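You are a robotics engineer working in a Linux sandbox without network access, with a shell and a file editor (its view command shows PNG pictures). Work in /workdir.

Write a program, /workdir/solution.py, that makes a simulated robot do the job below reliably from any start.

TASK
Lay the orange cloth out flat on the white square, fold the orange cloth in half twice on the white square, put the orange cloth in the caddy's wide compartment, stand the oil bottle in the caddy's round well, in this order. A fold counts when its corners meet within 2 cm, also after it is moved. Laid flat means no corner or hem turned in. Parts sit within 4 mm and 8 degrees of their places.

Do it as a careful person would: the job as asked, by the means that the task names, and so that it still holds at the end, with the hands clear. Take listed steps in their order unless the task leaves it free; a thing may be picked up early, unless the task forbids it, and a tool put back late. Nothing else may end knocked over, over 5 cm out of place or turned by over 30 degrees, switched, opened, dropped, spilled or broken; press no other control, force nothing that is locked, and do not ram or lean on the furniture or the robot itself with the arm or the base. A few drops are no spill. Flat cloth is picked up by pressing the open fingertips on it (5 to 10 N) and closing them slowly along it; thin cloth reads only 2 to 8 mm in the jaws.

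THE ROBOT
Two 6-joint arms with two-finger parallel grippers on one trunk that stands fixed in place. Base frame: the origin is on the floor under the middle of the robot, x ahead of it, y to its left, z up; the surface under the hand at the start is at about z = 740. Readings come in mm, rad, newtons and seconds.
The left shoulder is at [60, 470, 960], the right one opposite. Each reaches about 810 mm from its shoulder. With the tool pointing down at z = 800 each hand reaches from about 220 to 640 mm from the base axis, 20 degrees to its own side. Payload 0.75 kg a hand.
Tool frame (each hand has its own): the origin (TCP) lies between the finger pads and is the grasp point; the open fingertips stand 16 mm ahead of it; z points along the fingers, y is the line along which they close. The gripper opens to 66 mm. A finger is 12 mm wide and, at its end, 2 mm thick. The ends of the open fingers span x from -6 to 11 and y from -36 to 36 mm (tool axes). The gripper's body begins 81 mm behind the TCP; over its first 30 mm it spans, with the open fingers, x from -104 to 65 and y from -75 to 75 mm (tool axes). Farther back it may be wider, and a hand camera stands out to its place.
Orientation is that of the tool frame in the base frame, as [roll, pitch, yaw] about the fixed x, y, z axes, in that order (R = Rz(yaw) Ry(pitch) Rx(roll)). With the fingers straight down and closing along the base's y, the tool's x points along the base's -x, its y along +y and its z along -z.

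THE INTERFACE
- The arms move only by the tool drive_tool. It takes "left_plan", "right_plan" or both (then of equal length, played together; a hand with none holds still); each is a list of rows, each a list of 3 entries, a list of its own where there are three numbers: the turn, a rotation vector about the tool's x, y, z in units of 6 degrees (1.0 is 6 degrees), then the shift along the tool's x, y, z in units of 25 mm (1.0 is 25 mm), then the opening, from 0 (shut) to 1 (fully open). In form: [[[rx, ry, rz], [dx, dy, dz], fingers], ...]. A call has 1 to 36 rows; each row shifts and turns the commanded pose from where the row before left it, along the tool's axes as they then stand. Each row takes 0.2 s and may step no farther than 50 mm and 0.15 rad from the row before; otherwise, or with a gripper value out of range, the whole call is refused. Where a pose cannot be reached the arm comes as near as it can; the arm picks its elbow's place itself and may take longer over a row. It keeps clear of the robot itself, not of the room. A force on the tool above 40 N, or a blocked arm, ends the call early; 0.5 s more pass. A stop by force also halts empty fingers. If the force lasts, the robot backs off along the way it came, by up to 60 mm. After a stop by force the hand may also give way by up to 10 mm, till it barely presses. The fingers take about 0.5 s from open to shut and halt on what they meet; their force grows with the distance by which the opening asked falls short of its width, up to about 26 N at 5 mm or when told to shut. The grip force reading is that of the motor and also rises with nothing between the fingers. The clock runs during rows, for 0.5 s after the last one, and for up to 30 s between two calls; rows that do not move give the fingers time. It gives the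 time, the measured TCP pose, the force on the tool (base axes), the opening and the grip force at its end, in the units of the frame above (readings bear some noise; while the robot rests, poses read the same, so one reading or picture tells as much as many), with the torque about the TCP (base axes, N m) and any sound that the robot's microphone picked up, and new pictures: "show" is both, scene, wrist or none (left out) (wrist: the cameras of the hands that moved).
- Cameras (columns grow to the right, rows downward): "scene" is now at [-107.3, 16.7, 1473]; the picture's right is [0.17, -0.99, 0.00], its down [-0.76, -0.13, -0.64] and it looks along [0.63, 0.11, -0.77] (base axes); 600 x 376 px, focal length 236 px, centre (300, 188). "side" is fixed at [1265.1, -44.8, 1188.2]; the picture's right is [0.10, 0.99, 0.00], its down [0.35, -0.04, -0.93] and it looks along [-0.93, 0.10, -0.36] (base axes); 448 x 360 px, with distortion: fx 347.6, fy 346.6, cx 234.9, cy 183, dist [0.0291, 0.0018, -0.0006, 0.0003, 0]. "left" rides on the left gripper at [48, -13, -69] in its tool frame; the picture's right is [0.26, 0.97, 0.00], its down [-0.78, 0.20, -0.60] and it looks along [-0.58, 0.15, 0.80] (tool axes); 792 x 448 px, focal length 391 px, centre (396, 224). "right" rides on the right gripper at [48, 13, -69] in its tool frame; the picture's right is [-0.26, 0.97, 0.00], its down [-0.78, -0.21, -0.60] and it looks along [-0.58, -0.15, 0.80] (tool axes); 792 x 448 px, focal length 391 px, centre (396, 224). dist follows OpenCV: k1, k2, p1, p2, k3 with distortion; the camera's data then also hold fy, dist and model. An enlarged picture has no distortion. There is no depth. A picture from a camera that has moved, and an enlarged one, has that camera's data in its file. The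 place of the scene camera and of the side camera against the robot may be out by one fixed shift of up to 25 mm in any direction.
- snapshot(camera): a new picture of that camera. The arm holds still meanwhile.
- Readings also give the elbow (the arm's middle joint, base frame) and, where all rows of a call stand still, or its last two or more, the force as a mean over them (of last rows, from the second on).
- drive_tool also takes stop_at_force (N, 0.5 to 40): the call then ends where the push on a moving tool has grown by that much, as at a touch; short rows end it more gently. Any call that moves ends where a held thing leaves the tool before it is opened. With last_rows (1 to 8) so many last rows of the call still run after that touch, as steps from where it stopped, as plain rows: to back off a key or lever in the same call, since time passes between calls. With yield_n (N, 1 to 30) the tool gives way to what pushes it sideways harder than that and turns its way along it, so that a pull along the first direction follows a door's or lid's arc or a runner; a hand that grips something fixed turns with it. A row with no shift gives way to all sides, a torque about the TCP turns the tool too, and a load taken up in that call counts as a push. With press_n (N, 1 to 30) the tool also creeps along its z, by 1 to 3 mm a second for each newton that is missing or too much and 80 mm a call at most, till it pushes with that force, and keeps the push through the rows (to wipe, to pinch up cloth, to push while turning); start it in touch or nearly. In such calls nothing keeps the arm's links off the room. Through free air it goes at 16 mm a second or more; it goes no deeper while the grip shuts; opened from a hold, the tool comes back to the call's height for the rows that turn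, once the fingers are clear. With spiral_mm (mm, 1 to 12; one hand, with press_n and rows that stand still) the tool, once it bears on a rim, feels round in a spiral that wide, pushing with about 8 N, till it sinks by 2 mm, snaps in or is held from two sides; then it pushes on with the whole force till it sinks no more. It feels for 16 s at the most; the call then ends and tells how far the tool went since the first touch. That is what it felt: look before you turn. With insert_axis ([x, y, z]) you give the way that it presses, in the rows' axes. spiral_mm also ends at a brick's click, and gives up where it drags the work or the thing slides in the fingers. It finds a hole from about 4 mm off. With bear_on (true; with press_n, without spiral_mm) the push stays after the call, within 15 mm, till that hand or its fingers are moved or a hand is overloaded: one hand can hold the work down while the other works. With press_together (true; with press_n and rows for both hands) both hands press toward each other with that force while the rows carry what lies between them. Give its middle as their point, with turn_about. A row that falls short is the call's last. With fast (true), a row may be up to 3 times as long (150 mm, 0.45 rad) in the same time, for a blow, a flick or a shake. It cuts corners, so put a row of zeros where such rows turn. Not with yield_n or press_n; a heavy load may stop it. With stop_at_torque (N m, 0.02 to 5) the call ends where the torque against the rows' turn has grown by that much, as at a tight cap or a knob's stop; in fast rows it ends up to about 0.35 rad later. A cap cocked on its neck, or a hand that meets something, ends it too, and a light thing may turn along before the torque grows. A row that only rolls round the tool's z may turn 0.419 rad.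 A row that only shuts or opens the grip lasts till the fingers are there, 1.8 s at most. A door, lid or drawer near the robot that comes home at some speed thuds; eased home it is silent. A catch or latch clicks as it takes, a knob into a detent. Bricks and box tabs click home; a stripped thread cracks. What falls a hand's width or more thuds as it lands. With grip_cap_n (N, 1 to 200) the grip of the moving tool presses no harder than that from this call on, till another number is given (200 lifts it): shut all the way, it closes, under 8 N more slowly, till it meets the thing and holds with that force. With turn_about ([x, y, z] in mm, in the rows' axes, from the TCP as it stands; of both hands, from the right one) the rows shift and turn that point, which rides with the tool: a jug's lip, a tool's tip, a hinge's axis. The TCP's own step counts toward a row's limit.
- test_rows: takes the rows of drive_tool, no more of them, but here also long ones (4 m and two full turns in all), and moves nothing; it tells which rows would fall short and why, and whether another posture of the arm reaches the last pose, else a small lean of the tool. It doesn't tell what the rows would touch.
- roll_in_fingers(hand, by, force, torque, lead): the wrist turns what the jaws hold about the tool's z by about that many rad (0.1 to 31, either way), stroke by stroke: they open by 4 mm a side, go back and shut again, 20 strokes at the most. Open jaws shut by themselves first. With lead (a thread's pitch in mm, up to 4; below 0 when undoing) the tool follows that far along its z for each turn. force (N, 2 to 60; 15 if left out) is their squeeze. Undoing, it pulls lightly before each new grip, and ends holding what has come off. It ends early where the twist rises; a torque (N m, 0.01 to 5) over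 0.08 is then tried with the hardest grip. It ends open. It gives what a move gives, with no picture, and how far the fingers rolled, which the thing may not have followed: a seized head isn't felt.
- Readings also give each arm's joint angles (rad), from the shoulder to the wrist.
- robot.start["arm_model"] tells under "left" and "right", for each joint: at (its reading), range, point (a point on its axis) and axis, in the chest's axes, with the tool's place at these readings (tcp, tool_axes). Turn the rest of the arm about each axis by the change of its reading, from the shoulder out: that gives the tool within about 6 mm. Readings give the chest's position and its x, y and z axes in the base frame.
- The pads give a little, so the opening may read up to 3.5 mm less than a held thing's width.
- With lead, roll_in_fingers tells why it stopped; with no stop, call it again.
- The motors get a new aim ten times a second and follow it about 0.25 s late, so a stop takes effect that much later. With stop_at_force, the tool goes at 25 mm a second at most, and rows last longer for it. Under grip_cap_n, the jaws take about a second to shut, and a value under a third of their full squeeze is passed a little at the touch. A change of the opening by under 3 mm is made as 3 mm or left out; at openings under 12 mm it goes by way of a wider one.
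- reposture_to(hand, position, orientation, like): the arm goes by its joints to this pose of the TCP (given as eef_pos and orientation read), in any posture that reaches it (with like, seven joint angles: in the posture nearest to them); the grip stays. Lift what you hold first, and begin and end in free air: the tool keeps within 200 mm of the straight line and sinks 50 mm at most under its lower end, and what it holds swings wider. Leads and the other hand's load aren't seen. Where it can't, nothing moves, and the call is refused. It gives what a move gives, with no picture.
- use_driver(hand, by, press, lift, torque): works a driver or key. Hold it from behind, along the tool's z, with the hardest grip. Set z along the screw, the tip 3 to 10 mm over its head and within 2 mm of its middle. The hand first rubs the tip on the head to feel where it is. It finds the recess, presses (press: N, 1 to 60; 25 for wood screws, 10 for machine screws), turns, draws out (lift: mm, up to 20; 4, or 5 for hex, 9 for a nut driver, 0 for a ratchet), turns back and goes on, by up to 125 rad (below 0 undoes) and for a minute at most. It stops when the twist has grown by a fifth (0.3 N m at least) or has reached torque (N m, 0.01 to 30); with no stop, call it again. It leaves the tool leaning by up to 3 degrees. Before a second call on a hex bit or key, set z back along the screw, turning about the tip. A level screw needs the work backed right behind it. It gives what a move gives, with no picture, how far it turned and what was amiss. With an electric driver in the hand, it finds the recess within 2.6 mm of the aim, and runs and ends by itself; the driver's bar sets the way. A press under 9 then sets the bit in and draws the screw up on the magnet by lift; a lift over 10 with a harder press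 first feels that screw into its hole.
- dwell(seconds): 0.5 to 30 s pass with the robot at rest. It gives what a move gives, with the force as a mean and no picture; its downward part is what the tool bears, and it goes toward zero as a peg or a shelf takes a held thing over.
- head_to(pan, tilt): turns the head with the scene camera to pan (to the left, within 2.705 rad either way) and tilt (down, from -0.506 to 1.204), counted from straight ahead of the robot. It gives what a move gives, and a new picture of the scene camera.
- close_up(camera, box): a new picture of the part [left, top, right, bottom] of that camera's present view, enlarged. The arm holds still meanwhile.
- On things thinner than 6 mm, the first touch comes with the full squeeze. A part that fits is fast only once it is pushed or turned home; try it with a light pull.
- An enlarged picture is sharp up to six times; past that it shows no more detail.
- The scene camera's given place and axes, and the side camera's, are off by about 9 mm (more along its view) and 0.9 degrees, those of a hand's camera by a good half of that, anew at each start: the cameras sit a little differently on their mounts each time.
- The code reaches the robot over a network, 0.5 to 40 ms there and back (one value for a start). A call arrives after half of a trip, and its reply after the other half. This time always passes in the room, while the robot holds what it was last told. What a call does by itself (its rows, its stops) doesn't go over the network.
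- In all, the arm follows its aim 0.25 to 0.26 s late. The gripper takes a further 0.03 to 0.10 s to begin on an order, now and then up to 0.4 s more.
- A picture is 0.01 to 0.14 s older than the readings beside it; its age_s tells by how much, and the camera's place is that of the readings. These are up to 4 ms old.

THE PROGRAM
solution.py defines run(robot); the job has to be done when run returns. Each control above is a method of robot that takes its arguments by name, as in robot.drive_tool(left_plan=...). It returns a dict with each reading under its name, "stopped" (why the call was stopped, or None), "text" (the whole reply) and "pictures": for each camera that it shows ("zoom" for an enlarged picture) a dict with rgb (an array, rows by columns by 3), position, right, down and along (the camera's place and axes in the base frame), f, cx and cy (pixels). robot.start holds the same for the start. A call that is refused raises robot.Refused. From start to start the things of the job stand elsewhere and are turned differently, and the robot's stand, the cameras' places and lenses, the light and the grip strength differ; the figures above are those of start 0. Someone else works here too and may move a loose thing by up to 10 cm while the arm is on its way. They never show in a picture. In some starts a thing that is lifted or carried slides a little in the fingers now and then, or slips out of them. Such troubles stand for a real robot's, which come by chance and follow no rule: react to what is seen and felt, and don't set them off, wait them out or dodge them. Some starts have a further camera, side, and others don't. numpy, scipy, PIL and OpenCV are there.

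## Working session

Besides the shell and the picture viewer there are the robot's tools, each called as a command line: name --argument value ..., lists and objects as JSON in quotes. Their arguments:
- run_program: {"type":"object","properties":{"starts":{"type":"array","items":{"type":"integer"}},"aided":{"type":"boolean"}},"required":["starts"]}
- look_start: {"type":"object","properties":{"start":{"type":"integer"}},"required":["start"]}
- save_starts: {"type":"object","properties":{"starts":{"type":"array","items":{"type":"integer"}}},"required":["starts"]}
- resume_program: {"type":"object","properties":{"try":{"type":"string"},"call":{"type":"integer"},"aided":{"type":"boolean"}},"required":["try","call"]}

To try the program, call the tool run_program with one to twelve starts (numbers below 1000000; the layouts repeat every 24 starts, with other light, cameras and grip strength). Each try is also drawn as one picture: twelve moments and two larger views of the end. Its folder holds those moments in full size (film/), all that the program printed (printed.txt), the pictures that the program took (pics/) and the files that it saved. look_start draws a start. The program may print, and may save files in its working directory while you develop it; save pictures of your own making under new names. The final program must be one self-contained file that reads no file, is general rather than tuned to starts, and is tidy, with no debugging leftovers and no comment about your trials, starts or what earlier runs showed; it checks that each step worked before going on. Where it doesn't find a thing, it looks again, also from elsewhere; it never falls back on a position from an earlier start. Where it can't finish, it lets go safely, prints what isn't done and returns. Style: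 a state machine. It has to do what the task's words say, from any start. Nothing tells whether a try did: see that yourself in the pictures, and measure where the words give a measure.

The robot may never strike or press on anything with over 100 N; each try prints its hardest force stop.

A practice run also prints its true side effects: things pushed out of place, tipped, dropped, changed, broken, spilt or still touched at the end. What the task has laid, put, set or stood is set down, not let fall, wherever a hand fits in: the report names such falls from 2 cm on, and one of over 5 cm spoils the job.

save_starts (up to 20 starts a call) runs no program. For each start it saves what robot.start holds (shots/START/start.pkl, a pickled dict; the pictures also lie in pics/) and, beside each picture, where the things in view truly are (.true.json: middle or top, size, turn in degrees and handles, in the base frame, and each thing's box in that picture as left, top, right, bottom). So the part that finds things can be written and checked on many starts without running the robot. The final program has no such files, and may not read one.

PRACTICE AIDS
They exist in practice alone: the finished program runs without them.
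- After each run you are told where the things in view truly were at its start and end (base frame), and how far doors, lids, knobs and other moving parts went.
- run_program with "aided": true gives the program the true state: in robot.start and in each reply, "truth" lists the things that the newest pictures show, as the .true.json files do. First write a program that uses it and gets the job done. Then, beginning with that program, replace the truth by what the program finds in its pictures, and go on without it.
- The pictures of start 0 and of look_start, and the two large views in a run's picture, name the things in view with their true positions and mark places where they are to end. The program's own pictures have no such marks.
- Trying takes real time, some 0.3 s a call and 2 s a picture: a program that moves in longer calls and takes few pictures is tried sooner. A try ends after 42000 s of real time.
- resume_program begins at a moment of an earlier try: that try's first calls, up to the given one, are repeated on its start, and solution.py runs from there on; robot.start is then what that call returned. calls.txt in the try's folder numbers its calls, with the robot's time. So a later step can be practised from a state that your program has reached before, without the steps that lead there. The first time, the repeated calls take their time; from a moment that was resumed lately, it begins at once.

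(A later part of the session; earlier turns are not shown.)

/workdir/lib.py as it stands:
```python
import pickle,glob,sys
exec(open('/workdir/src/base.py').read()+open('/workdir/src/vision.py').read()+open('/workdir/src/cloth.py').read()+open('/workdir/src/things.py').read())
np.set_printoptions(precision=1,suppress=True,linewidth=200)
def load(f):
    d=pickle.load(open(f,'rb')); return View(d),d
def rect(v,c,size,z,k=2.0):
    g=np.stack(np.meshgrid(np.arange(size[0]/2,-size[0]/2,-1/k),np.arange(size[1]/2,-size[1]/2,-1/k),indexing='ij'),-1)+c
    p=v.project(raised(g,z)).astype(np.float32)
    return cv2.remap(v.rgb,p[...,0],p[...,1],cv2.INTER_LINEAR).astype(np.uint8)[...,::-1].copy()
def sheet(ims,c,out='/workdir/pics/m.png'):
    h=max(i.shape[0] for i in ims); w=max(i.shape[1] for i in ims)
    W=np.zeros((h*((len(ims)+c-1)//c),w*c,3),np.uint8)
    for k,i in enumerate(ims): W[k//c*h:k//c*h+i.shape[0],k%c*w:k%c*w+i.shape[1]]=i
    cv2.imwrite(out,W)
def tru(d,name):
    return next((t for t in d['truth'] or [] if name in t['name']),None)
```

```bash
cd /workdir; cat src/job_look.py src/job_flat.py src/job_fold.py
```

```text
# ---------------------------------------------------------------- the job

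class Job:
    """A state machine: each state is a method that acts, checks the outcome and gives the next state, or None."""

    STEPS = ("lay the cloth flat on the square", "fold it in half twice", "put it in the caddy", "stand the bottle in the well")
    HEAD_POSES = ((0.0, 0.85), (-0.25, 0.95), (0.25, 0.75))

    def __init__(self, robot):
        self.robot = robot
        self.arms = Arms(robot)
        self.eyes = Eyes(robot, self.arms)
        self.handler = Handler(self.arms)
        self.done = [False] * len(self.STEPS)
        self.spent = collections.Counter()
        self.random = np.random.default_rng(0)
        self.square, self.view, self.cloth = None, None, None
        self.well, self.caddy_yaw, self.grip = None, 0.0, None
        self.just_held, self.tail, self.corner_index = [], None, 0

    def spend(self, what, most):
        self.spent[what] += 1
        return self.spent[what] <= most

    # ------------------------------------------------------------ moving about and looking

    def park(self, hands=HANDS, wide=True):
        """Lifts the hands and takes them to the sides, out of the scene camera's way."""
        paths = {}
        for hand in hands:
            tip, axes = self.arms.aim(hand)
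            place = np.array([340.0, 470.0 * SIDE[hand], 1010.0])
            if not wide:
                place = np.array([np.clip(tip[0], 330.0, 520.0), self.square[1] + 250.0 * SIDE[hand], 900.0])
                place[1] = SIDE[hand] * max(SIDE[hand] * place[1], 230.0)
            if norm(tip - place) > 30:
                paths[hand] = [(raised(tip, max(tip[2], 840.0)), axes), (place, attitude(-0.3 * SIDE[hand]), 36.0)]
        if paths:
            self.arms.move(paths, speed=240)

    def step_aside(self):
        """Takes the left hand out of the view of the caddy and the bottle."""
        tip, axes = self.arms.aim("left")
        place = np.array([290.0, 610.0, 1030.0])
        if norm(tip - place) > 30:
            self.arms.move({"left": [(raised(tip, max(tip[2], 930.0)), axes), (place, attitude(0.5))]}, speed=240)

    def find_square(self):
        """Finds the white square, and from the hands' pictures of it how the arms and cameras truly sit."""
        self.park()
        self.eyes.turn_head(*self.HEAD_POSES[self.spent["square"]])
        middle = rough_square(self.eyes.scene(raised(rectangle(np.array([520.0, 20.0]), (680, 800)), TABLE)))
        if middle is not None:
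            scene = self.eyes.scene(raised(rectangle(middle, SQUARE + 130), TABLE))
            self.square = self.eyes.calibrate(middle, scene, self.shots_around(middle))
        if self.square is not None:
            return self.take_tip
        return self.find_square if self.spend("square", len(self.HEAD_POSES) - 1) else None

    def shots_around(self, middle):
        shots = {hand: [] for hand in HANDS}
        for around, distance, height in ((1.6, 370, 260), (2.4, 270, 330), (1.4, 250, 280), (1.8, 220, 180)):
            paths = {}
            for hand in HANDS:
                tip = raised(middle + distance * heading(SIDE[hand] * around), TABLE + height + 20 * self.spent["square"])
                tip[0] = np.clip(tip[0], 290.0, 560.0)
                toward = middle - tip[:2]
                paths[hand] = [(tip, attitude(bearing(toward), np.arctan2(norm(toward), height) - 0.42), FULL_OPEN)]
            self.arms.move(paths, speed=240)
            self.arms.rest(HANDS, show="wrist")
            for hand in HANDS:
                shots[hand].append(self.eyes.raw_wrist(hand))
        return shots

    def see_cloth(self):
        zone = rectangle(self.square + [0, -170], (680, 820))
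        outline = orange_outline(self.eyes.scene(raised(zone, TABLE)), self.square)
        if outline is not None:
            low, high = outline.points.min(0), outline.points.max(0)
            zone = rectangle((low + high) / 2, np.maximum(high - low + 70, (200, 460)))
            self.view = self.eyes.scene(raised(zone, TABLE))
            outline = orange_outline(self.view, self.square) or outline
        self.cloth = outline
        return outline

    def look_elsewhere(self, state):
        return state if self.spend('look', 1) else None

    def see_caddy(self):
        """Finds the well and the caddy's heading; a well that is hidden keeps its last place."""
        view = self.eyes.scene(raised(rectangle(self.square + [20, 420], (520, 560)), CADDY_TOP))
        well = find_well(view, self.square + [100, 330], 140)
        if well is not None:
            self.well, self.caddy_yaw = well, caddy_yaw(view, well)
        return view

    def on_table(self, pinch):
        offset = pinch.middle - self.square
        return bool(pinch.stance) and offset[0] > 14 - TABLE_FRONT and offset[1] > 14 - TABLE_RIGHT

    # ------------------------------------------------------------ states that lay the cloth flat

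    def survey(self):
        """Looks at the free cloth and picks the next step from how open it lies."""
        self.done = [False] * len(self.STEPS)
        self.park(wide=False)
        cloth = self.see_cloth()
        if cloth is None:
            return self.look_elsewhere(self.survey)
        if self.lies_flat(slack=1.0) and self.lies_on_square():
            self.done[0] = True
            return self.fold_once
        if self.lies_flat(slack=1.6) and self.spend("tug", 2):
            return self.tug
        if cloth.area > 0.58 * CLOTH ** 2 and self.spent["hem"] < (5 if cloth.area > 0.85 * CLOTH ** 2 else 2):
            return self.take_hem
        return self.take_tip

    def lies_flat(self, slack):
        """Whether the outline is a full square. Handling leaves creases, so each new laying earns some slack."""
        sheet, slack = Sheet(self.cloth), slack + 0.2 * max(self.spent["lay"] - 2, 0)
        return (self.cloth.area > (1.01 - 0.035 * slack) * CLOTH ** 2 and sheet.fill > 1 - 0.015 * slack
                and sheet.gaps.max() < 10 + 10 * slack and max(sheet.waviness) < 9 * slack)

    def lies_on_square(self):
        return np.abs(self.cloth.points - self.square).max() < SQUARE / 2 + 1 and abs(Sheet(self.cloth).yaw) < 0.2

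    def flat_place(self):
        """Where the open cloth is best laid: on the square, as near to the hands' common reach as that allows."""
        return self.square + np.clip([470.0, 0.0] - self.square, [-22, -18], [22, 18])

    def tug(self):
        """Two fingertips near the leading corners slide the open cloth to its place and pull it straight."""
        sheet, place = Sheet(self.cloth), self.flat_place()
        ahead = 1.0 if place[0] > sheet.middle[0] else -1.0
        strokes = {}
        for hand, index in zip(HANDS, (2, 1) if ahead > 0 else (3, 0)):
            inset = np.array([ahead * 32.0, SIDE[hand] * 18.0])
            goal = place + np.array([ahead * np.mean(sheet.sides[::2]), SIDE[hand] * (max(sheet.sides[2 - int(ahead)], CLOTH) + 4)]) / 2
            strokes[hand] = (sheet.corners[index] - turned(inset, sheet.yaw), goal - inset)
        return self.survey if self.handler.drag(strokes) else self.take_hem

    def take_tip(self):
        """The right hand takes the likeliest corner and draws the cloth out by it."""
        self.park()
        cloth = self.see_cloth()
        if cloth is None:
            return self.look_elsewhere(self.take_tip)
        tips = [(tip.cornerness * self.random.uniform(0.7, 1.0) + norm(tip.place - cloth.middle) / 400, tip) for tip in cloth.tips]
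        if self.tail is not None:
            tips.append((2.5, cloth.farthest(-np.linalg.norm(cloth.points - self.tail, axis=1))))
        elif cloth.area < 0.3 * CLOTH ** 2 and self.spend("heap", 1):
            tips.append((2.5, cloth.farthest(cloth.points @ heading(1.8))))
        tips += [(0.0, Tip(point, unit(cloth.middle - point))) for point in cloth.points[::20]]
        choices = []
        for value, tip in tips:
            pinch = Pinch.at_tip("right", tip, opening=30.0 + 8.0 * min(self.spent["miss"], 2))
            if self.on_table(pinch):
                again = any(norm(tip.place - spot) < 50 for spot in self.just_held)
                choices.append((value - 0.5 * pinch.tilt - pinch.askew - 1.2 * again, pinch))
        self.tail, self.just_held, self.spent["hem"] = None, [], 0
        if not choices:
            return None
        pinch = max(choices, key=lambda choice: choice[0])[1]
        start = np.array([max(335.0, self.square[0] - 225), min(self.square[1] + 160, 175.0)])
        if self.handler.pinch([pinch]) and self.handler.lay_kite(start, start + 540 * heading(-1.36)):
            self.spent["miss"] = 0
            return self.take_tail
        self.spent["miss"] += 1
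        return self.drop_anchor(None)

    def drop_anchor(self, better_tip):
        self.tail, self.just_held = better_tip, [self.arms.pose("right")[0][:2]]
        self.handler.let_go(list(self.handler.held) or ["right"])
        return self.take_tip

    def take_tail(self):
        """The left hand takes the hem near the far end; stretched between the hands, the cloth hangs as a triangle."""
        cloth = self.see_cloth()
        if cloth is None:
            return self.drop_anchor(None)
        anchor = self.arms.pose("right")[0][:2]
        reaches = np.linalg.norm(cloth.points - anchor, axis=1)
        index = int(np.argmax(reaches))
        tail, choices = cloth.points[index], []
        for way in (1, -1):
            steps = int(np.clip(cloth.edge_from(index, way)[2] - 26, 46, 80) / Outline.STEP)
            before, spot, after = cloth.points[(index + way * steps + np.array([-9, 0, 9])) % len(reaches)]
            pinch = Pinch.along_hem("left", spot, way * (after - before), turned(after - before, np.pi / 2), 9.0, 36.0)
            spread = abs(cross2(unit(spot - tail), unit(anchor - tail)))
            if self.on_table(pinch) and spread > 0.4:
                choices.append((min(spread, 0.75) + steps / 100 - 0.2 * pinch.tilt, pinch))
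        if not choices or reaches.max() < 365 - 15 * min(self.spent["short"], 3):
            self.spent["short"] += 1
            return self.drop_anchor(tail)
        if not self.handler.pinch([max(choices, key=lambda choice: choice[0])[1]]):
            self.handler.let_go(["left"])
            self.park(["left"])
            return self.take_tail if self.spend("tail", 3) else self.drop_anchor(tail)
        span = norm(self.arms.pose("left")[0][:2] - anchor) + 5
        start = np.array([max(275.0, self.square[0] - 275), min(self.square[1] + 140, 175.0) - span / 2])
        if not self.handler.lay(start, start + [335, 0], 240.0, span):
            self.handler.let_go(HANDS)
            return self.survey
        self.handler.let_go(["left"])
        return self.take_apex

    def take_apex(self):
        """The triangle's apex is a neighbour of the held corner; by these two the cloth hangs open."""
        self.park(["left"], wide=False)
        cloth = self.see_cloth()
        if cloth is None or not self.handler.holds("right"):
            return self.drop_anchor(None)
        anchor = self.arms.pose("right")[0][:2]
        apex = cloth.farthest(cloth.points @ heading(np.pi + 0.25))
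        pinch = Pinch.at_tip("left", apex, anchor)
        if not (self.on_table(pinch) and 240 < norm(apex.place - anchor) < 330):
            return self.drop_anchor(apex.place)
        if not self.handler.pinch([pinch]):
            self.handler.let_go(["left"])
            return self.take_apex if self.spend("apex", 3) else self.drop_anchor(apex.place)
        return self.lay_open

    def take_hem(self):
        """Both hands take two neighbouring corners of the roughly spread cloth, the far ones if they will do."""
        sheet, choices = Sheet(self.cloth), []
        for pair in ((0, 1), (1, 2), (2, 3), (3, 0)):
            left, right = sorted((sheet.tips[k] for k in pair), key=lambda tip: -tip.place[1])
            line = left.place - right.place
            pinches = [Pinch.at_tip("left", left, right.place), Pinch.at_tip("right", right, left.place)]
            clean = left.cornerness + right.cornerness
            if (all(map(self.on_table, pinches)) and 235 < norm(line) < 335 and unit(line)[1] > 0.3
                    and (clean > 1.2 or self.cloth.area > 0.78 * CLOTH ** 2)):
                again = sum(norm(tip.place - spot) < 60 for tip in (left, right) for spot in self.just_held)
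                value = 0.5 * clean - 0.4 * again - sum(0.3 * p.tilt + p.askew for p in pinches) + unit(line)[1]
                choices.append((value - sum(sheet.gaps[k] for k in pair) / 100 + self.random.uniform(0, 0.15), pinches))
        if not choices:
            return self.take_tip
        self.spent["hem"] += 1
        if not self.handler.pinch(max(choices, key=lambda choice: choice[0])[1]):
            self.handler.let_go(HANDS)
            return self.survey
        return self.lay_open

    def lay_open(self):
        """Hung by two corners, the cloth falls open; it is laid toward the robot so that the free hem trails."""
        span = norm(self.arms.pose("left")[0] - self.arms.pose("right")[0])
        y = self.flat_place()[1]
        end = np.array([max(np.clip(self.square[0] - 155, 287.0, 315.0), self.square[0] - TABLE_FRONT + 35), y])
        self.handler.lay(np.array([end[0] + 375, y]), end, 288.0, span + np.clip(276 - span, 3, 16))
        self.just_held = [self.arms.pose(hand)[0][:2] for hand in HANDS]
        self.handler.let_go(HANDS)
        self.spent["lay"] += 1
        self.spent["tug"] = 0
        return self.survey

    # ------------------------------------------------------------ states that fold the cloth and put it away

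    def fold_once(self):
        """Lifted by the middles of its side hems, the cloth hangs in half; it is laid down so, spine first."""
        corners = Sheet(self.cloth).corners
        pinches = []
        for hand, near, far in (("left", 3, 2), ("right", 0, 1)):
            middle = (corners[near] + corners[far]) / 2
            pinches.append(Pinch.along_hem(hand, middle, corners[far] - corners[near], self.cloth.middle - middle, 11.0, 38.0, True))
        if not all(map(self.on_table, pinches)):
            return self.take_hem
        if not self.handler.pinch(pinches):
            self.handler.let_go(HANDS)
            return self.survey
        end = np.array([max(self.square[0] - 174, 345.0),
                        self.square[1] + np.clip(45 * self.far_side() - self.square[1], -28, 28)])
        span = norm(self.arms.pose("left")[0] - self.arms.pose("right")[0])
        self.handler.lay(end + [230, 0], end, 132.0, span + 2, ease=4.0)
        self.handler.let_go(HANDS, sweep=(-22.0, 0.0))
        return self.check_half

    def far_side(self):
        """1 if the left hand is to take the folded strip's far edge, -1 if the right one."""
        return 1.0 if self.square[1] > -30 else -1.0

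    def check_half(self):
        self.park(wide=False)
        if self.see_cloth() is None:
            return self.survey
        sides = Sheet(self.cloth).sides
        if min(sides[1], sides[3]) < CLOTH - 40 or not 120 < np.mean(sides[::2]) < 175:
            return self.survey
        return self.fold_twice

    def fold_twice(self):
        """The same with the strip. The hands stand one behind the other, the near one leaning well back."""
        sheet, side = Sheet(self.cloth), self.far_side()
        far_hand, near_hand = HANDS[::int(side)]
        near, far = (sheet.corners[[0, 3]].mean(0), sheet.corners[[1, 2]].mean(0))
        along = unit(far - near)
        across = turned(along, np.pi / 2)
        near, far = near + 7 * along, far - 11 * along
        for swing in (0.0, 0.1, 0.2, 0.35):
            yaw = bearing(along) - side * swing
            tilt = next((t for t in np.arange(0.0, 0.6, 0.01)
                         if extension(far_hand, raised(far + 6 * along, TABLE), attitude(yaw, t)) < WRIST_REACH - 1), 0.6)
            if tilt < 0.15:
                break
        pinches = [Pinch(far_hand, far - 22 * across, across, 44.0, True, stance=(yaw, tilt), thickness=3.1),
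                   Pinch(near_hand, near - 22 * across, across, 44.0, True, stance=(bearing(along) + side * max(swing, 0.2), 0.7))]
        if not self.handler.pinch(pinches, from_side=130.0):
            self.handler.let_go(HANDS)
            return self.check_half
        end = np.array([max(self.square[0] - 165, 350.0) if side > 0 else self.square[0] + 10,
                        self.square[1] + np.clip(20 - self.square[1], -90, 90)])
        span = norm(self.arms.pose("left")[0] - self.arms.pose("right")[0])
        self.handler.lay(end + [side * 210, 0], end, 130.0, span + 2, ease=0.0, keep_tilts=True)
        self.handler.let_go(HANDS, sweep=(-side * 22.0, 0.0))
        self.corner_index = 2 if side > 0 else 0
        return self.check_quarter

    def check_quarter(self):
        self.park(wide=False)
        if self.see_cloth() is None:
            return self.survey
        sides = Sheet(self.cloth).sides
        if sides.min() < 105 or sides.max() > 195:
            return self.survey
        self.done[1] = True
        return self.take_corners

    def take_corners(self):
        """The left hand takes all four corners of the folded cloth together."""
        sheet = Sheet(self.cloth)
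        corner = sheet.tips[self.corner_index].place
        inward = unit(sheet.middle - sheet.corners[self.corner_index])
        pinch = Pinch("left", corner - 5 * inward, inward, self.stack_opening, thickness=3.3)
        if not (self.on_table(pinch) and self.handler.pinch([pinch])):
            self.handler.let_go(["left"])
            return self.check_quarter
        tip = self.arms.aim("left")[0]
        self.arms.move({"left": [(raised(tip[:2] + 15 * pinch.line, TABLE + 60),)]}, speed=120)
        return self.stow_cloth

    def stow_cloth(self):
        """Hanging by its corners, the folded cloth is laid along a diagonal of the compartment."""
        pinch, tip = self.handler.held["left"], self.arms.aim("left")[0]
        self.arms.move({"left": [(raised(tip[:2] + 45 * pinch.line, TABLE + 235), attitude(pinch.yaw))]}, speed=150)
        self.see_caddy()
        middle = self.well - WELL_TO_COMPARTMENT * heading(self.caddy_yaw)
        way = max((heading(self.caddy_yaw + k * np.pi / 4) for k in (1, 3)), key=lambda way: -way @ pinch.line - 0.1 * way[0])
        axes = attitude(pinch.yaw + wrapped(bearing(-way) - bearing(pinch.line)))
        length = 217.0 - pinch.opening
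        end = length - 102.0
        path = [(-190, length + 62), (-140, length + 30), (-100, length + 6), (-62, length - 22), (end - 25, 28), (end, 16)]
        self.handler.put_down({"left": [(raised(middle + gone * way, TABLE + height), axes) for gone, height in path]}, 140)
        self.handler.let_go(["left"], floor=CADDY_FLOOR)
        return self.check_stowed

    def check_stowed(self):
        self.step_aside()
        self.look_caddy()
        self.done[2] = True
        return self.take_bottle
```

```bash
cd /workdir; cat src/cloth.py src/x1.py src/e4.py src/exp_common.py src/r13.py src/r17.py mk.sh build.sh zs.sh sl.sh ms.sh
```

```text
# ---------------------------------------------------------------- the cloth's outline

class Outline:
    """The cloth's silhouette on the table, counter-clockwise in steps of 2 mm, with its tips."""

    STEP = 2.0

    def __init__(self, points):
        if np.sum(cross2(points, np.roll(points, -1, 0))) < 0:
            points = points[::-1]
        closed = np.vstack([points, points[:1]])
        run = np.concatenate([[0], np.cumsum(np.linalg.norm(np.diff(closed, axis=0), axis=1))])
        marks = np.arange(0, run[-1], self.STEP)
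        self.points = np.column_stack([np.interp(marks, run, closed[:, k]) for k in (0, 1)])
        self.contour = self.points.astype(np.float32)
        moments = cv2.moments(self.contour)
        self.area = moments["m00"]
        self.middle = np.array([moments["m10"], moments["m01"]]) / max(self.area, 1.0)
        self.tips = self.find_tips()

    def depth(self, point):
        """How far inside the outline a point lies."""
        return cv2.pointPolygonTest(self.contour, (float(point[0]), float(point[1])), True)

    def edge_from(self, index, way):
        """A point on the edge that leaves this place, the edge's direction and how far it runs straight."""
        ahead = self.points[(index + way * np.arange(min(170, len(self.points) // 2))) % len(self.points)]
        run = 10
        while run < len(ahead) - 1:
            chord = unit(ahead[run + 1] - ahead[2])
            if np.abs(cross2(ahead[2:run + 1] - ahead[2], chord)).max() > 2.5 + 0.02 * run:
                break
            run += 1
        part = ahead[3:int(np.clip(0.7 * run, 10, 25))]
        direction = np.linalg.svd(part - part.mean(0))[2][0]
        return part.mean(0), direction * np.sign(direction @ (part[-1] - part[0])), run * self.STEP

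    def find_tips(self):
        if len(self.points) < 60:
            return []
        before, after = self.points - np.roll(self.points, 8, 0), np.roll(self.points, -8, 0) - self.points
        bend = np.arctan2(cross2(before, after), np.sum(before * after, 1))
        bend = ndimage.gaussian_filter1d(bend, 1.0, mode="wrap")
        tips = []
        for index in np.flatnonzero((bend == ndimage.maximum_filter1d(bend, 13, mode="wrap")) & (bend > 0.4)):
            (p, a, run_a), (q, b, run_b) = self.edge_from(index, 1), self.edge_from(index, -1)
            angle = np.arctan2(cross2(a, b), a @ b) % (2 * np.pi)
            place = self.points[index]
            if 0.3 < angle < 2.6:
                meeting = p + a * cross2(q - p, b) / cross2(a, b)
                place = place + (meeting - place) * min(1.0, 4.0 / (norm(meeting - place) + 1e-9))
                tips.append(Tip(place, turned(a, angle / 2), angle, (run_a, run_b), norm(meeting - self.points[index])))
        return tips

    def farthest(self, scores):
        """The tip at the point with the highest score, or a blunt stand-in for one."""
        place = self.points[np.argmax(scores)]
        near = [tip for tip in self.tips if norm(tip.place - place) < 14]
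        return max(near, key=lambda tip: tip.cornerness) if near else Tip(place, unit(self.middle - place))


class Sheet:
    """An outline taken as four-sided. Corners run near right, far right, far left, near left."""

    def __init__(self, outline):
        points = outline.points
        box = cv2.boxPoints(cv2.minAreaRect(outline.contour))
        yaw = wrapped(bearing(box[1] - box[0]), np.pi / 2)
        scores = [points @ heading(yaw + (k - 1.5) * np.pi / 2) for k in range(4)]
        self.tips = [outline.farthest(score) for score in scores]
        ends = [int(np.argmax(score)) for score in scores]
        lines, self.waviness = [], []
        for first, last in zip(ends, ends[1:] + ends[:1]):
            side = np.roll(points, -first, 0)[:max((last - first) % len(points), 6)]
            side = side[len(side) // 6:-(len(side) // 6)].astype(np.float32)
            direction, point = cv2.fitLine(side, cv2.DIST_HUBER, 2, 0.01, 0.01).reshape(2, 2).astype(float)
            lines.append((point, direction))
            self.waviness.append(float(np.abs(cross2(side - point, direction)).max()))
        self.corners = np.array([p + a * cross2(q - p, b) / cross2(a, b) if abs(cross2(a, b)) > 0.5 else points[end]
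                                 for (p, a), (q, b), end in zip(lines, lines[-1:] + lines[:-1], ends)])
        edges = np.roll(self.corners, -1, 0) - self.corners
        self.sides = np.linalg.norm(edges, axis=1)
        self.gaps = np.array([max(0.0, -outline.depth(corner)) for corner in self.corners])
        self.middle = self.corners.mean(0)
        self.fill = outline.area / max(cv2.contourArea(self.corners.astype(np.float32)), 1.0)
        self.yaw = bearing(edges[0] - edges[2] + turned(edges[1] - edges[3], -np.pi / 2))


class Tip:
    """A convex bend of the outline."""

    def __init__(self, place, inward, angle=2.4, runs=(0, 0), bluntness=10.0):
        self.place, self.inward, self.angle, self.runs = place, inward, angle, runs
        # Where a fold crosses a hem the outline is obtuse, so a sharper tip is likely one of the cloth's corners.
        self.cornerness = float(np.interp(np.degrees(angle), [20, 45, 80, 96, 110], [0.5, 0.75, 1.0, 1.0, 0.05])
                                * np.interp(min(runs), [20, 45], [0.6, 1.0])
                                * np.interp(bluntness * np.sin(angle / 2), [3, 10], [1.0, 0.5]))


def orange_outline(view, square, z=TABLE + 1.5, left_limit=SQUARE / 2 + 28):
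    """The largest orange patch on the table to the right of the caddy, or None."""
    rgb = cv2.GaussianBlur(view.rgb, (0, 0), 0.7)
    pixels = np.stack(np.indices(rgb.shape[:2])[::-1], -1)
    offset = view.on_plane(pixels, z) - square
    table = (offset[..., 0] > -TABLE_FRONT - 12) & (offset[..., 0] < 380) & (offset[..., 1] > -TABLE_RIGHT - 5) & (offset[..., 1] < left_limit)
    logs = np.log(rgb + 6)
    red, yellow, light = logs[..., 0] - logs[..., 1], logs[..., 0] - logs[..., 2], logs[..., 0]
    from_square = np.abs(offset).max(-1) - SQUARE / 2
    bare = table & (from_square > 10) & view.clear_of_stand(pixels)
    if bare.sum() < 500:
        return None
    bare &= np.abs(yellow - np.percentile(yellow[bare], 35)) < 0.12
    red, yellow, light = (value - np.median(value[bare]) for value in (red, yellow, light))
    orange = np.maximum(red / 0.075, yellow / 0.26)
    core = table & (orange > 1.3) & (light > -0.3)
    if core.sum() < 100:
        return None
    shadow = np.interp(-light, [0.15, 0.5, 1.0], [0.0, 1.8, 4.0])
    level = np.median(orange[core])
    mask = table & (orange > np.where(from_square < -2, 0.12 * level - 0.3 + 0.5 * shadow, min(1.0, 0.38 * level) + shadow))
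    mask = cv2.morphologyEx(mask.astype(np.uint8), cv2.MORPH_CLOSE, np.ones((3, 3)))
    labels, count = ndimage.label(cv2.morphologyEx(mask, cv2.MORPH_OPEN, np.ones((2, 2)), anchor=(0, 0)))
    if not count:
        return None
    patch = labels == 1 + np.argmax(np.bincount(labels[core], minlength=count + 1)[1:])
    patch = (ndimage.binary_dilation(patch, iterations=2) & (mask > 0)).astype(np.uint8)
    patch = cv2.morphologyEx(patch, cv2.MORPH_CLOSE, cv2.getStructuringElement(cv2.MORPH_ELLIPSE, (13, 13)))
    contour = max(cv2.findContours(patch, cv2.RETR_EXTERNAL, cv2.CHAIN_APPROX_NONE)[0], key=len)
    points = view.on_plane(ndimage.gaussian_filter1d(contour[:, 0].astype(float), 1.0, axis=0, mode="wrap"), z)
    if len(points) < 60:
        return None
    outline = Outline(points)
    return outline if outline.area > 0.08 * CLOTH ** 2 else None
def look(J, tag, zooms=()):
    J.tag = tag; J.park(wide=False); J.see_cloth(); sh = Sheet(J.cloth); C = TC(J)
    near = [C[np.argmin(np.linalg.norm(C[:, :2] - c, axis=1))] for c in sh.corners]
    print('CORNERS', tag, [(int(norm(t[:2] - c)), int(t[2] - 741)) for t, c in zip(near, sh.corners)])
    for k in zooms: J.zoom(tag + '_z%d' % k, sh.corners[k], (90, 130))
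    return sh
def bis(sh, k): return unit(unit(sh.corners[(k + 1) % 4] - sh.corners[k]) + unit(sh.corners[k - 1] - sh.corners[k]))
def iron(J, sh, ks, depth=56.):
    A, H = J.arms, J.handler; ps = []
    for hand, k in ks.items():
        b = bis(sh, k); ps.append(Pinch(hand, sh.corners[k] + (depth - 14) * b, b, 14., True))
    A.move({p.hand: [(p.touch() + 70 * UP, p.axes, 14.), (p.touch() + 30 * UP,), (p.touch() + 12 * UP,)] for p in ps})
    H.press_on({p.hand: p.touch() for p in ps}, 3.5)
    A.play({p.hand: [(A.aim(p.hand)[0] - raised(p.line, 0) * (w - 14) / 2, p.axes, w) for w in np.linspace(14, 66, 10)[1:].tolist() + [66]] for p in ps})
    A.move({p.hand: [(A.aim(p.hand)[0] + 50 * UP,)] for p in ps}, speed=110)
def updown(J, ps, h=60):
    A, H = J.arms, J.handler
    H.pinch(ps); t = {p.hand: A.pose(p.hand)[0] for p in ps}
    A.move({p.hand: [(t[p.hand] + raised(20 * unit(J.cloth.middle - p.middle), h),)] for p in ps}); J.hang()
    A.move({p.hand: [(t[p.hand] + raised(-5 * unit(J.cloth.middle - p.middle), 6),)] for p in ps}, speed=120)
    H.let_go([p.hand for p in ps])

def stance_for(hand, P, yaw, partner):
    return attitude(*level_attitude(hand, raised(P, TABLE), yaw, partner))
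def pin(J, hand, P, partner, depth=7.):
    A, H = J.arms, J.handler; ax = stance_for(hand, P, radial(hand, P), partner); s = raised(P, touch_height(ax))
    A.move({hand: [(s + 70 * UP, ax, 14.), (s + 30 * UP,), (s + 12 * UP,)]}); H.press_on({hand: s}, depth)
def up(J, hands): J.arms.move({h: [(J.arms.aim(h)[0] + 50 * UP,)] for h in hands}, speed=110)
def stroke(J, hand, a, b, partner, depth=3., wait=0, speed=35):
    A, H = J.arms, J.handler; ax = stance_for(hand, max(a, b, key=lambda p: norm(p - SHOULDER[hand][:2])), bearing(b - a) + np.pi / 2, partner); s = raised(a, touch_height(ax))
    A.move({hand: [(s + 70 * UP, ax, 0.), (s + 30 * UP,), (s + 12 * UP,)]}); H.press_on({hand: s}, depth)
    A.move({hand: [(A.aim(hand)[0] + raised(b - a, 0),)]}, speed=speed)
    if wait: A.last = J.robot.dwell(seconds=wait)
def side_view(J, tag, P, r=120):
    cam = J.robot.start['pictures'].get('side') if J.robot.start.get('pictures') else None
    cam = cam or J.robot.snapshot(camera='side')['pictures']['side']
    uv = proj(cam, P); k = cam['f'] * r / ((np.asarray(P) - cam['position']) @ cam['along'])
    rep = J.robot.close_up(camera='side', box=[int(uv[0] - k), int(uv[1] - .66 * k), int(uv[0] + k), int(uv[1] + .66 * k)])
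    J.n += 1; cv2.imwrite(f'a{J.n:02d}_{tag}_z.jpg', rep['pictures']['zoom']['rgb'][..., ::-1])
def rolled(p, angle):
    """lower the outer finger"""
    p.axes = spin(raised(turned(p.line, np.pi / 2), 0) * -angle) @ p.axes
def finish_fold2(J, side=1):
    A, H = J.arms, J.handler
    t = {h: A.aim(h)[0] for h in HANDS}
    A.move({h: [(raised(t[h], TABLE + 40),)] for h in HANDS}); side_view(J, 'lifted', A.pose('left')[0], 90)
    end = np.array([max(J.square[0] - 165, 350.0), J.square[1] + np.clip(20 - J.square[1], -90, 90)])
    span = norm(A.pose("left")[0] - A.pose("right")[0])
    H.lay(end + [side * 210, 0], end, 130.0, span + 2, ease=0.0, keep_tilts=True)
    H.let_go(HANDS, sweep=(-side * 22.0, 0.0))
    J.tag = 'check_quarter'; J.park(wide=False); J.see_cloth(); J.zoom('quarter_z', Sheet(J.cloth).middle, (200, 230))
def strip(J):
    J.tag = 'check_half'; J.park(wide=False); J.see_cloth(); sh = Sheet(J.cloth)
    near, far = (sh.corners[[0, 3]].mean(0), sh.corners[[1, 2]].mean(0)); along = unit(far - near)
    return sh, near, far, along, turned(along, np.pi / 2)
def pleat2(J, opening=44., depth=(4.5, 4.5), inset=11., rows=6, tilt=None, **opt):
    A, H = J.arms, J.handler
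    sh, near, far, along, across = strip(J)
    near, far = near + 7 * along, far - inset * along; yaw = bearing(along)
    tilt = tilt if tilt is not None else next(t for t in np.arange(0.0, 0.6, 0.01) if extension('left', raised(far + 6 * along, TABLE), attitude(yaw, t)) < WRIST_REACH - 1)
    ps = [Pinch('left', far - opening / 2 * across, across, opening, True, stance=(yaw, tilt)), Pinch('right', near - opening / 2 * across, across, opening, True, stance=(yaw + .2, .7))]
    A.move({p.hand: [(p.touch() + [0, SIDE[p.hand] * 130, 80], p.axes, p.opening), (p.touch() + 40 * UP,), (p.touch() + 12 * UP,)] for p in ps})
    spots = {p.hand: p.touch() for p in ps}
    for p, d in zip(ps, depth): H.held[p.hand] = p
    push = {p.hand: d * raised(-0.5 * heading(radial(p.hand, p.middle)), -1.0) for p, d in zip(ps, depth)}
    A.move({h: [(s + UP,), (s + push[h],)] for h, s in spots.items()}, speed=60)
    side_view(J, 'pressed', A.pose('left')[0], 60)
    A.play({p.hand: [(A.aim(p.hand)[0] - .4 * UP * (k % 2), p.axes, w) for k, w in enumerate((*np.linspace(opening, 13., rows)[1:], 0., 0.), 1)] for p in ps}, **opt)
    side_view(J, 'shut', A.pose('left')[0], 60)

import inspect
def chain(n=2):
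    names = [f.function for f in inspect.stack(0)[2:9] if f.function not in ('move', 'play', 'rest', 'step', 'run', '<dictcomp>', 'wrapped_put')]
    return '<'.join(names[:n])
class Dev(Job):
    n = 0; tag = ''; stack_opening = 46.; t = None; dS = np.zeros(2)
    def __init__(self, robot):
        super().__init__(robot); A = self.arms; H = self.handler; play = A.play; put = H.put_down
        def logged(tracks, **k):
            ok = play(tracks, **k); who = chain()
            if not who.startswith(('park', 'shots', 'step_aside', 'let_go')) or not ok:
                print(f"  {who:24s}{'' if ok else ' CUT'} t={A.last['time_s']:.1f}" + ''.join(f" | {h[0]} {A.pose(h)[0]} lag{A.miss(h)} Fz{A.last[h + '_contact_force'][2]:.0f} w{A.width(h)}" for h in tracks))
            return ok
        def wrapped_put(*a, **k):
            self.hang(); return put(*a, **k)
        pinch = H.pinch
        def logged_pinch(ps, **k):
            C = TC(self) if self.t else None
            print('  PINCH', [(p.hand[0], p.middle.round().tolist(), 'yaw %.2f tilt %.2f askew %.2f op %d' % (p.yaw, p.tilt, p.askew, p.opening), C is not None and int(np.linalg.norm(C[:, :2] - (p.middle - p.line * (p.opening / 2 - 2)), axis=1).min())) for p in ps])
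            return pinch(ps, **k)
        A.play, H.put_down, H.pinch = logged, wrapped_put, logged_pinch
    def hang(self):
        A = self.arms; hs = [h for h in HANDS if h in self.handler.held]
        if not hs: return
        P = np.mean([A.pose(h)[0] for h in hs], 0); z = P[2]
        v = self.eyes.scene(np.vstack([raised(rectangle(P, (240, 380)), TABLE), raised(rectangle(P, (60, 380)), z + 30)]))
        self.t = truth(self.robot.seen); self.keep('hang', v, None, self.t)
        if self.t: print('   hand->corners', {h: np.linalg.norm(TC(self) - A.pose(h)[0], axis=1).round().astype(int).tolist() for h in hs})
    def see_cloth(self):
        o = super().see_cloth(); self.t = truth(self.robot.seen)
        self.keep(self.tag, self.view, o, self.t)
        if o is not None and (o.area > .7 * 9e4 or self.tag.startswith('check')):
            s = Sheet(o); print('   sheet sides', s.sides, 'fill %.3f' % s.fill, 'gaps', s.gaps, 'wav', np.array(s.waviness), 'yaw %.2f' % s.yaw, 'mid', s.middle - self.square)
        if self.t and self.tag.startswith('check'): self.spread()
        return o
    def spread(self):
        C = TC(self); print('   SPREAD', self.tag, sorted(int(norm(C[i] - C[j])) for i in range(4) for j in range(i)))
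    def look_caddy(self):
        M = self.well - WELL_TO_COMPARTMENT * heading(self.caddy_yaw)
        v = self.eyes.scene(raised(rectangle(M, (280, 300)), 760)); self.t = truth(self.robot.seen); self.keep('stowed', v, None, self.t); self.spread()
    def keep(self, tag, v, o, t):
        self.n += 1
        print('LOOK', self.n, tag, 'area %.2f' % (o.area / 9e4) if o else None, t and np.array(t['own_corners']).astype(int).tolist(), t and (t['lies_open'], t['top_z']), 'real %d' % (time.time() - T0))
        pickle.dump(dict(rgb=v.rgb.astype(np.uint8), position=v.position, right=v.axes[:, 0], down=v.axes[:, 1], along=v.axes[:, 2], f=v.f, cx=v.centre[0] + .5, cy=v.centre[1] + .5, square=self.square, truth=t, hands={h: (*self.arms.pose(h), self.arms.width(h)) for h in HANDS}, dS=self.dS, well=self.well, caddy_yaw=self.caddy_yaw), open(f'v{self.n:02d}_{tag}.pkl', 'wb'))
        im = np.ascontiguousarray(v.rgb.astype(np.uint8)[..., ::-1])
        if o:
            cv2.polylines(im, [v.project(raised(o.points, 741.5)).round().astype(np.int32)], True, (255, 0, 0), 1)
            for p in o.tips:
                u = v.project(raised(p.place, 741.5)).astype(int); cv2.putText(im, '%d/%.1f' % (np.degrees(p.angle), p.cornerness), tuple(u), 0, .4, (0, 90, 0), 1)
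        if t:
            for k, c in enumerate(t['own_corners']):
                cv2.circle(im, tuple(v.project(np.array(c) + np.r_[self.dS, 0]).astype(int)), 3, (0, 0, 255), -1)
        cv2.imwrite(f'a{self.n:02d}_{tag}.jpg', im)
    def zoom(self, tag, P, r):
        v = self.eyes.scene(raised(rectangle(P, r), TABLE)); self.keep(tag, v, None, self.t)
    def wrist_view(self, tag, hand):
        self.arms.rest([hand], show='wrist'); self.keep(tag, self.eyes.wrist(hand), None, self.t)

class Spy:
    def __init__(self, robot):
        self.r = robot; self.start = robot.start; self.Refused = robot.Refused; self.seen = robot.start; self.calls = 0
    def __getattr__(self, name):
        def call(**k):
            r = getattr(self.r, name)(**k); self.calls += 1
            if name == 'close_up' or r.get('pictures'): self.seen = r
            if r.get('stopped') or 'out of reach' in r['text']: print('  STOP', name, r.get('stopped'), [l for l in r['text'].split('\n') if 'out of reach' in l])
            for l in r['text'].split('\n'):
                if 'sound' in l or 'hear' in l or 'microphone' in l: print('  SOUND', l)
            return r
        return call

def begin(robot, cls=Dev):
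    J = cls(Spy(robot)); A = J.arms; state = J.find_square
    while state == J.find_square: state = step(J, state)
    S = J.square; t = truth(robot.start, 'white square')
    J.dS = S - np.array(t['top'][:2]) if t else np.zeros(2); print('dS', J.dS)
    print('STATE', dict(square=S.tolist(), dS=J.dS.tolist(), offsets={h: A.offsets[h].round(5).tolist() for h in HANDS}, mount={h: J.eyes.mount[h].round(5).tolist() for h in HANDS}, pos=J.eyes.whole.position.tolist(), axes=J.eyes.whole.axes.tolist()))
    J.var = int(round(robot.start['left_eef_pos'][0] * 10))
    return J

def TC(J): return np.array(J.t['own_corners']) + np.r_[J.dS, 0]
def step(J, state):
    J.tag = state.__name__; print('##', J.tag, J.arms.last['time_s'], 'call', J.robot.calls); return state()

def restore(robot, st, cls=Dev):
    J = cls(Spy(robot)); A = J.arms
    J.square, J.dS = np.array(st['square']), np.array(st['dS'])
    for h in HANDS:
        A.offsets[h] = np.array(st['offsets'][h]); J.eyes.mount[h] = np.array(st['mount'][h]); A.aims[h] = A.pose(h)
    J.eyes.whole = View(robot.snapshot(camera='scene')['pictures']['scene']).placed(np.array(st['pos']), np.array(st['axes']))
    J.var = 0
    return J

import time, pickle, builtins
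_LOG = open('log.txt', 'w')
def print(*a):
    builtins.print(*a, file=_LOG, flush=True)
T0 = time.time()
np.set_printoptions(precision=1, suppress=True, linewidth=200)
def log(A, tag):
    s = f"{tag:10s} t={A.last['time_s']:.1f} real={time.time()-T0:.0f}"
    for h in HANDS:
        s += f" | {h[0]} aim{A.aim[h][0]} got{A.read(h)[0]} F{A.force(h)} w{A.width(h)}"
    print(s)
def truth(r, name='orange cloth'):
    for t in r.get('truth') or []:
        if t['name'] == name: return t
def proj(c, P):
    d = np.asarray(P, float) - c['position']
    return np.stack([c['cx'] + c['f'] * (d @ c['right']) / (d @ c['along']), c['cy'] + c['f'] * (d @ c['down']) / (d @ c['along'])], -1)
def zoom(robot, name, cam, P, r):
    uv = proj(cam, P); k = cam['f'] * r / ((np.asarray(P) - cam['position']) @ cam['along'])
    H, W = cam['rgb'].shape[:2]
    rep = robot.close_up(camera=name, box=[int(max(0, uv[0] - k)), int(max(0, uv[1] - k)), int(min(W, uv[0] + k)), int(min(H, uv[1] + k))])
    t = truth(rep)
    if t: print('   cloth', t.get('own_corners'), t.get('lies_open'), t.get('top_z'), {k: v for k, v in t.items() if k not in ('own_corners','lies_open','top_z','name','corners')})
    return rep
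class Exp(Dev):
    def check_half(self):
        s = super().check_half()
        if self.cloth is not None:
            for k in (1, 2): self.zoom('halfcorner', Sheet(self.cloth).corners[k], (90, 130))
        return s
    def check_quarter(self):
        s = super().check_quarter()
        if self.cloth is not None:
            sh = Sheet(self.cloth); self.zoom('quarter', sh.middle, (200, 230)); self.zoom('stack', sh.corners[self.corner_index], (90, 130))
        return s
    def stow_cloth(self):
        self.hang(); return super().stow_cloth()
def run(robot):
    J = begin(robot, Exp); A = J.arms; state = J.survey if getattr(robot, "flat", False) else J.take_tip
    J.stack_opening = [38., 48.][J.var % 2]; print('VAR', J.stack_opening)
    while state and A.last['time_s'] < 270:
        state = step(J, state)
    print('END', state, A.last['time_s'], J.done)
def run(robot):
    J = restore(robot, ST); pleat2(J, 48., (13., 6.)); finish_fold2(J)
#!/bin/sh
# mk.sh RUN_FOLDER src/rN.py : builds a resume program with that run's calibration
cd /workdir; echo "ST = $(grep -m1 STATE runs/$1/log.txt | cut -c7-)" > /tmp/st.py; shift; ./build.sh /tmp/st.py "$@"
#!/bin/sh
cd /workdir; cat src/base.py src/vision.py src/cloth.py src/things.py src/handling.py src/grip.py src/job_look.py src/job_flat.py src/job_fold.py src/job_bottle.py src/exp_common.py src/e4.py "$@" > solution.py; python3 -m py_compile solution.py
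#!/bin/sh
cd /workdir; python3 - "$@" <<'P'
from lib import *
import os
ims=[]; W=int(os.environ.get('W',450))
for r in sys.argv[1:]:
  for f in sorted(glob.glob(f'runs/{r}*/a*{os.environ.get("P","_z")}*.jpg')):
    i=cv2.imread(f); q=min(W/i.shape[1],.66*W/i.shape[0]); i=cv2.resize(i,None,fx=q,fy=q,interpolation=cv2.INTER_AREA); cv2.putText(i,f[5:8]+f[14:].replace('/',' ')[:-4],(2,12),0,.45,(255,0,0),1); ims.append(i)
sheet(ims,min(len(ims),1800//W))
P
#!/bin/sh
cd /workdir; for r in "$@"; do for d in runs/${r}*; do echo "== $d"; grep -v '_z[0-9 ]' $d/log.txt | grep -v "hover\|up<\|sheet\|  lay<\|pinch<log${X:+\\|$X}" | cut -c1-190; tail -3 $d/printed.txt; done; done
#!/bin/sh
# ms.sh RUN START... : one strip per start of the table looks
cd /workdir; r=$1; shift; python3 - $r "$@" <<'P'
import sys,glob,cv2,numpy as np,os
r=sys.argv[1]; ims=[]; C=int(os.environ.get('C',7)); w=1820//C; h=int(w*.66); pat=os.environ.get('P','free held end').split()
for k in sys.argv[2:]:
    fs=[f for f in sorted(glob.glob(f'runs/{r}_start{k}/[aw]*.jpg'),key=lambda f:os.path.basename(f)[1:]) if any('_'+p in os.path.basename(f) for p in pat)]
    for f in fs:
        i=cv2.imread(f); q=min(w/i.shape[1],h/i.shape[0]); i=cv2.resize(i,None,fx=q,fy=q,interpolation=cv2.INTER_AREA); t=np.zeros((h,w,3),np.uint8); t[:min(h,i.shape[0]),:min(w,i.shape[1])]=i[:h,:w]
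        cv2.putText(t,k+':'+os.path.basename(f)[1:-4],(2,11),0,.42,(255,0,0),1); ims.append(t)
    while len(ims)%C and not os.environ.get('T'): ims.append(np.zeros((h,w,3),np.uint8))
while len(ims)%C: ims.append(np.zeros((h,w,3),np.uint8))
cv2.imwrite(os.environ.get('O','pics/m.png'),np.vstack([np.hstack(ims[i:i+C]) for i in range(0,len(ims),C)]))
P
```

```bash
cd /workdir
./sl.sh 022; ls runs/022*/; W=600 P="" ./zs.sh 022
```

```text
== runs/022_start0
LOOK 1 check_half area 0.50 [[485, -108, 746], [484, 185, 750], [483, 187, 741], [467, -95, 741]] (0.51, 753.0) real 874
   SPREAD check_half [9, 22, 280, 282, 293, 295]
  pleat2<<module>          t=131.4 | l [487.6  43.5 754.7] lag[-3.1 -2.   1. ] Fz3 w47.9 | r [356.3  46.4 758.6] lag[-1.6 -0.6  0.3] Fz5 w47.7
  pleat2<<module>          t=132.6 | l [489.4  42.9 744. ] lag[ 3.3 -7.2 15.2] Fz4 w47.9 | r [357.3  48.  748.4] lag[0.9 3.6 8.1] Fz10 w47.7
  pleat2<<module>          t=134.6 | l [490.3  44.8 743.7] lag[ 4.2 -5.2 15.3] Fz5 w2.5 | r [359.7  47.  748.5] lag[3.4 2.6 8.6] Fz11 w4.2
  finish_fold2<<module>    t=135.5 | l [484.9  48.8 777.8] lag[-1.2 -1.2 -2.2] Fz-6 w2.5 | r [356.6  44.2 778. ] lag[ 0.3 -0.2 -2. ] Fz-7 w3.6
LOOK 5 hang None [[568, 86, 776], [558, 66, 777], [524, 36, 741], [515, -29, 750]] (0.11, 919.0) real 989
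   hand->corners {'left': [130, 129, 172, 194], 'right': [191, 176, 191, 165]}
  put_down<lay             t=142.8 | l [349.8  84.8 745.7] lag[-0.2 -0.4 -1.5] Fz-7 w2.5 | r [352.8 -44.9 753.3] lag[2.8 0.2 1.5] Fz-1 w4.4
LOOK 6 check_quarter area 0.29 [[465, 81, 744], [437, 96, 741], [491, 42, 747], [479, -25, 742]] (0.29, 784.0) real 1044
   SPREAD check_quarter [31, 46, 68, 76, 106, 128]
a01_check_half.jpg
a02_pressed_z.jpg
a03_shut_z.jpg
a04_lifted_z.jpg
a05_hang.jpg
a06_check_quarter.jpg
a07_quarter_z.jpg
calls.txt
film
film.png
log.txt
pics
printed.txt
solution.py
v01_check_half.pkl
v05_hang.pkl
v06_check_quarter.pkl
v07_quarter_z.pkl
```

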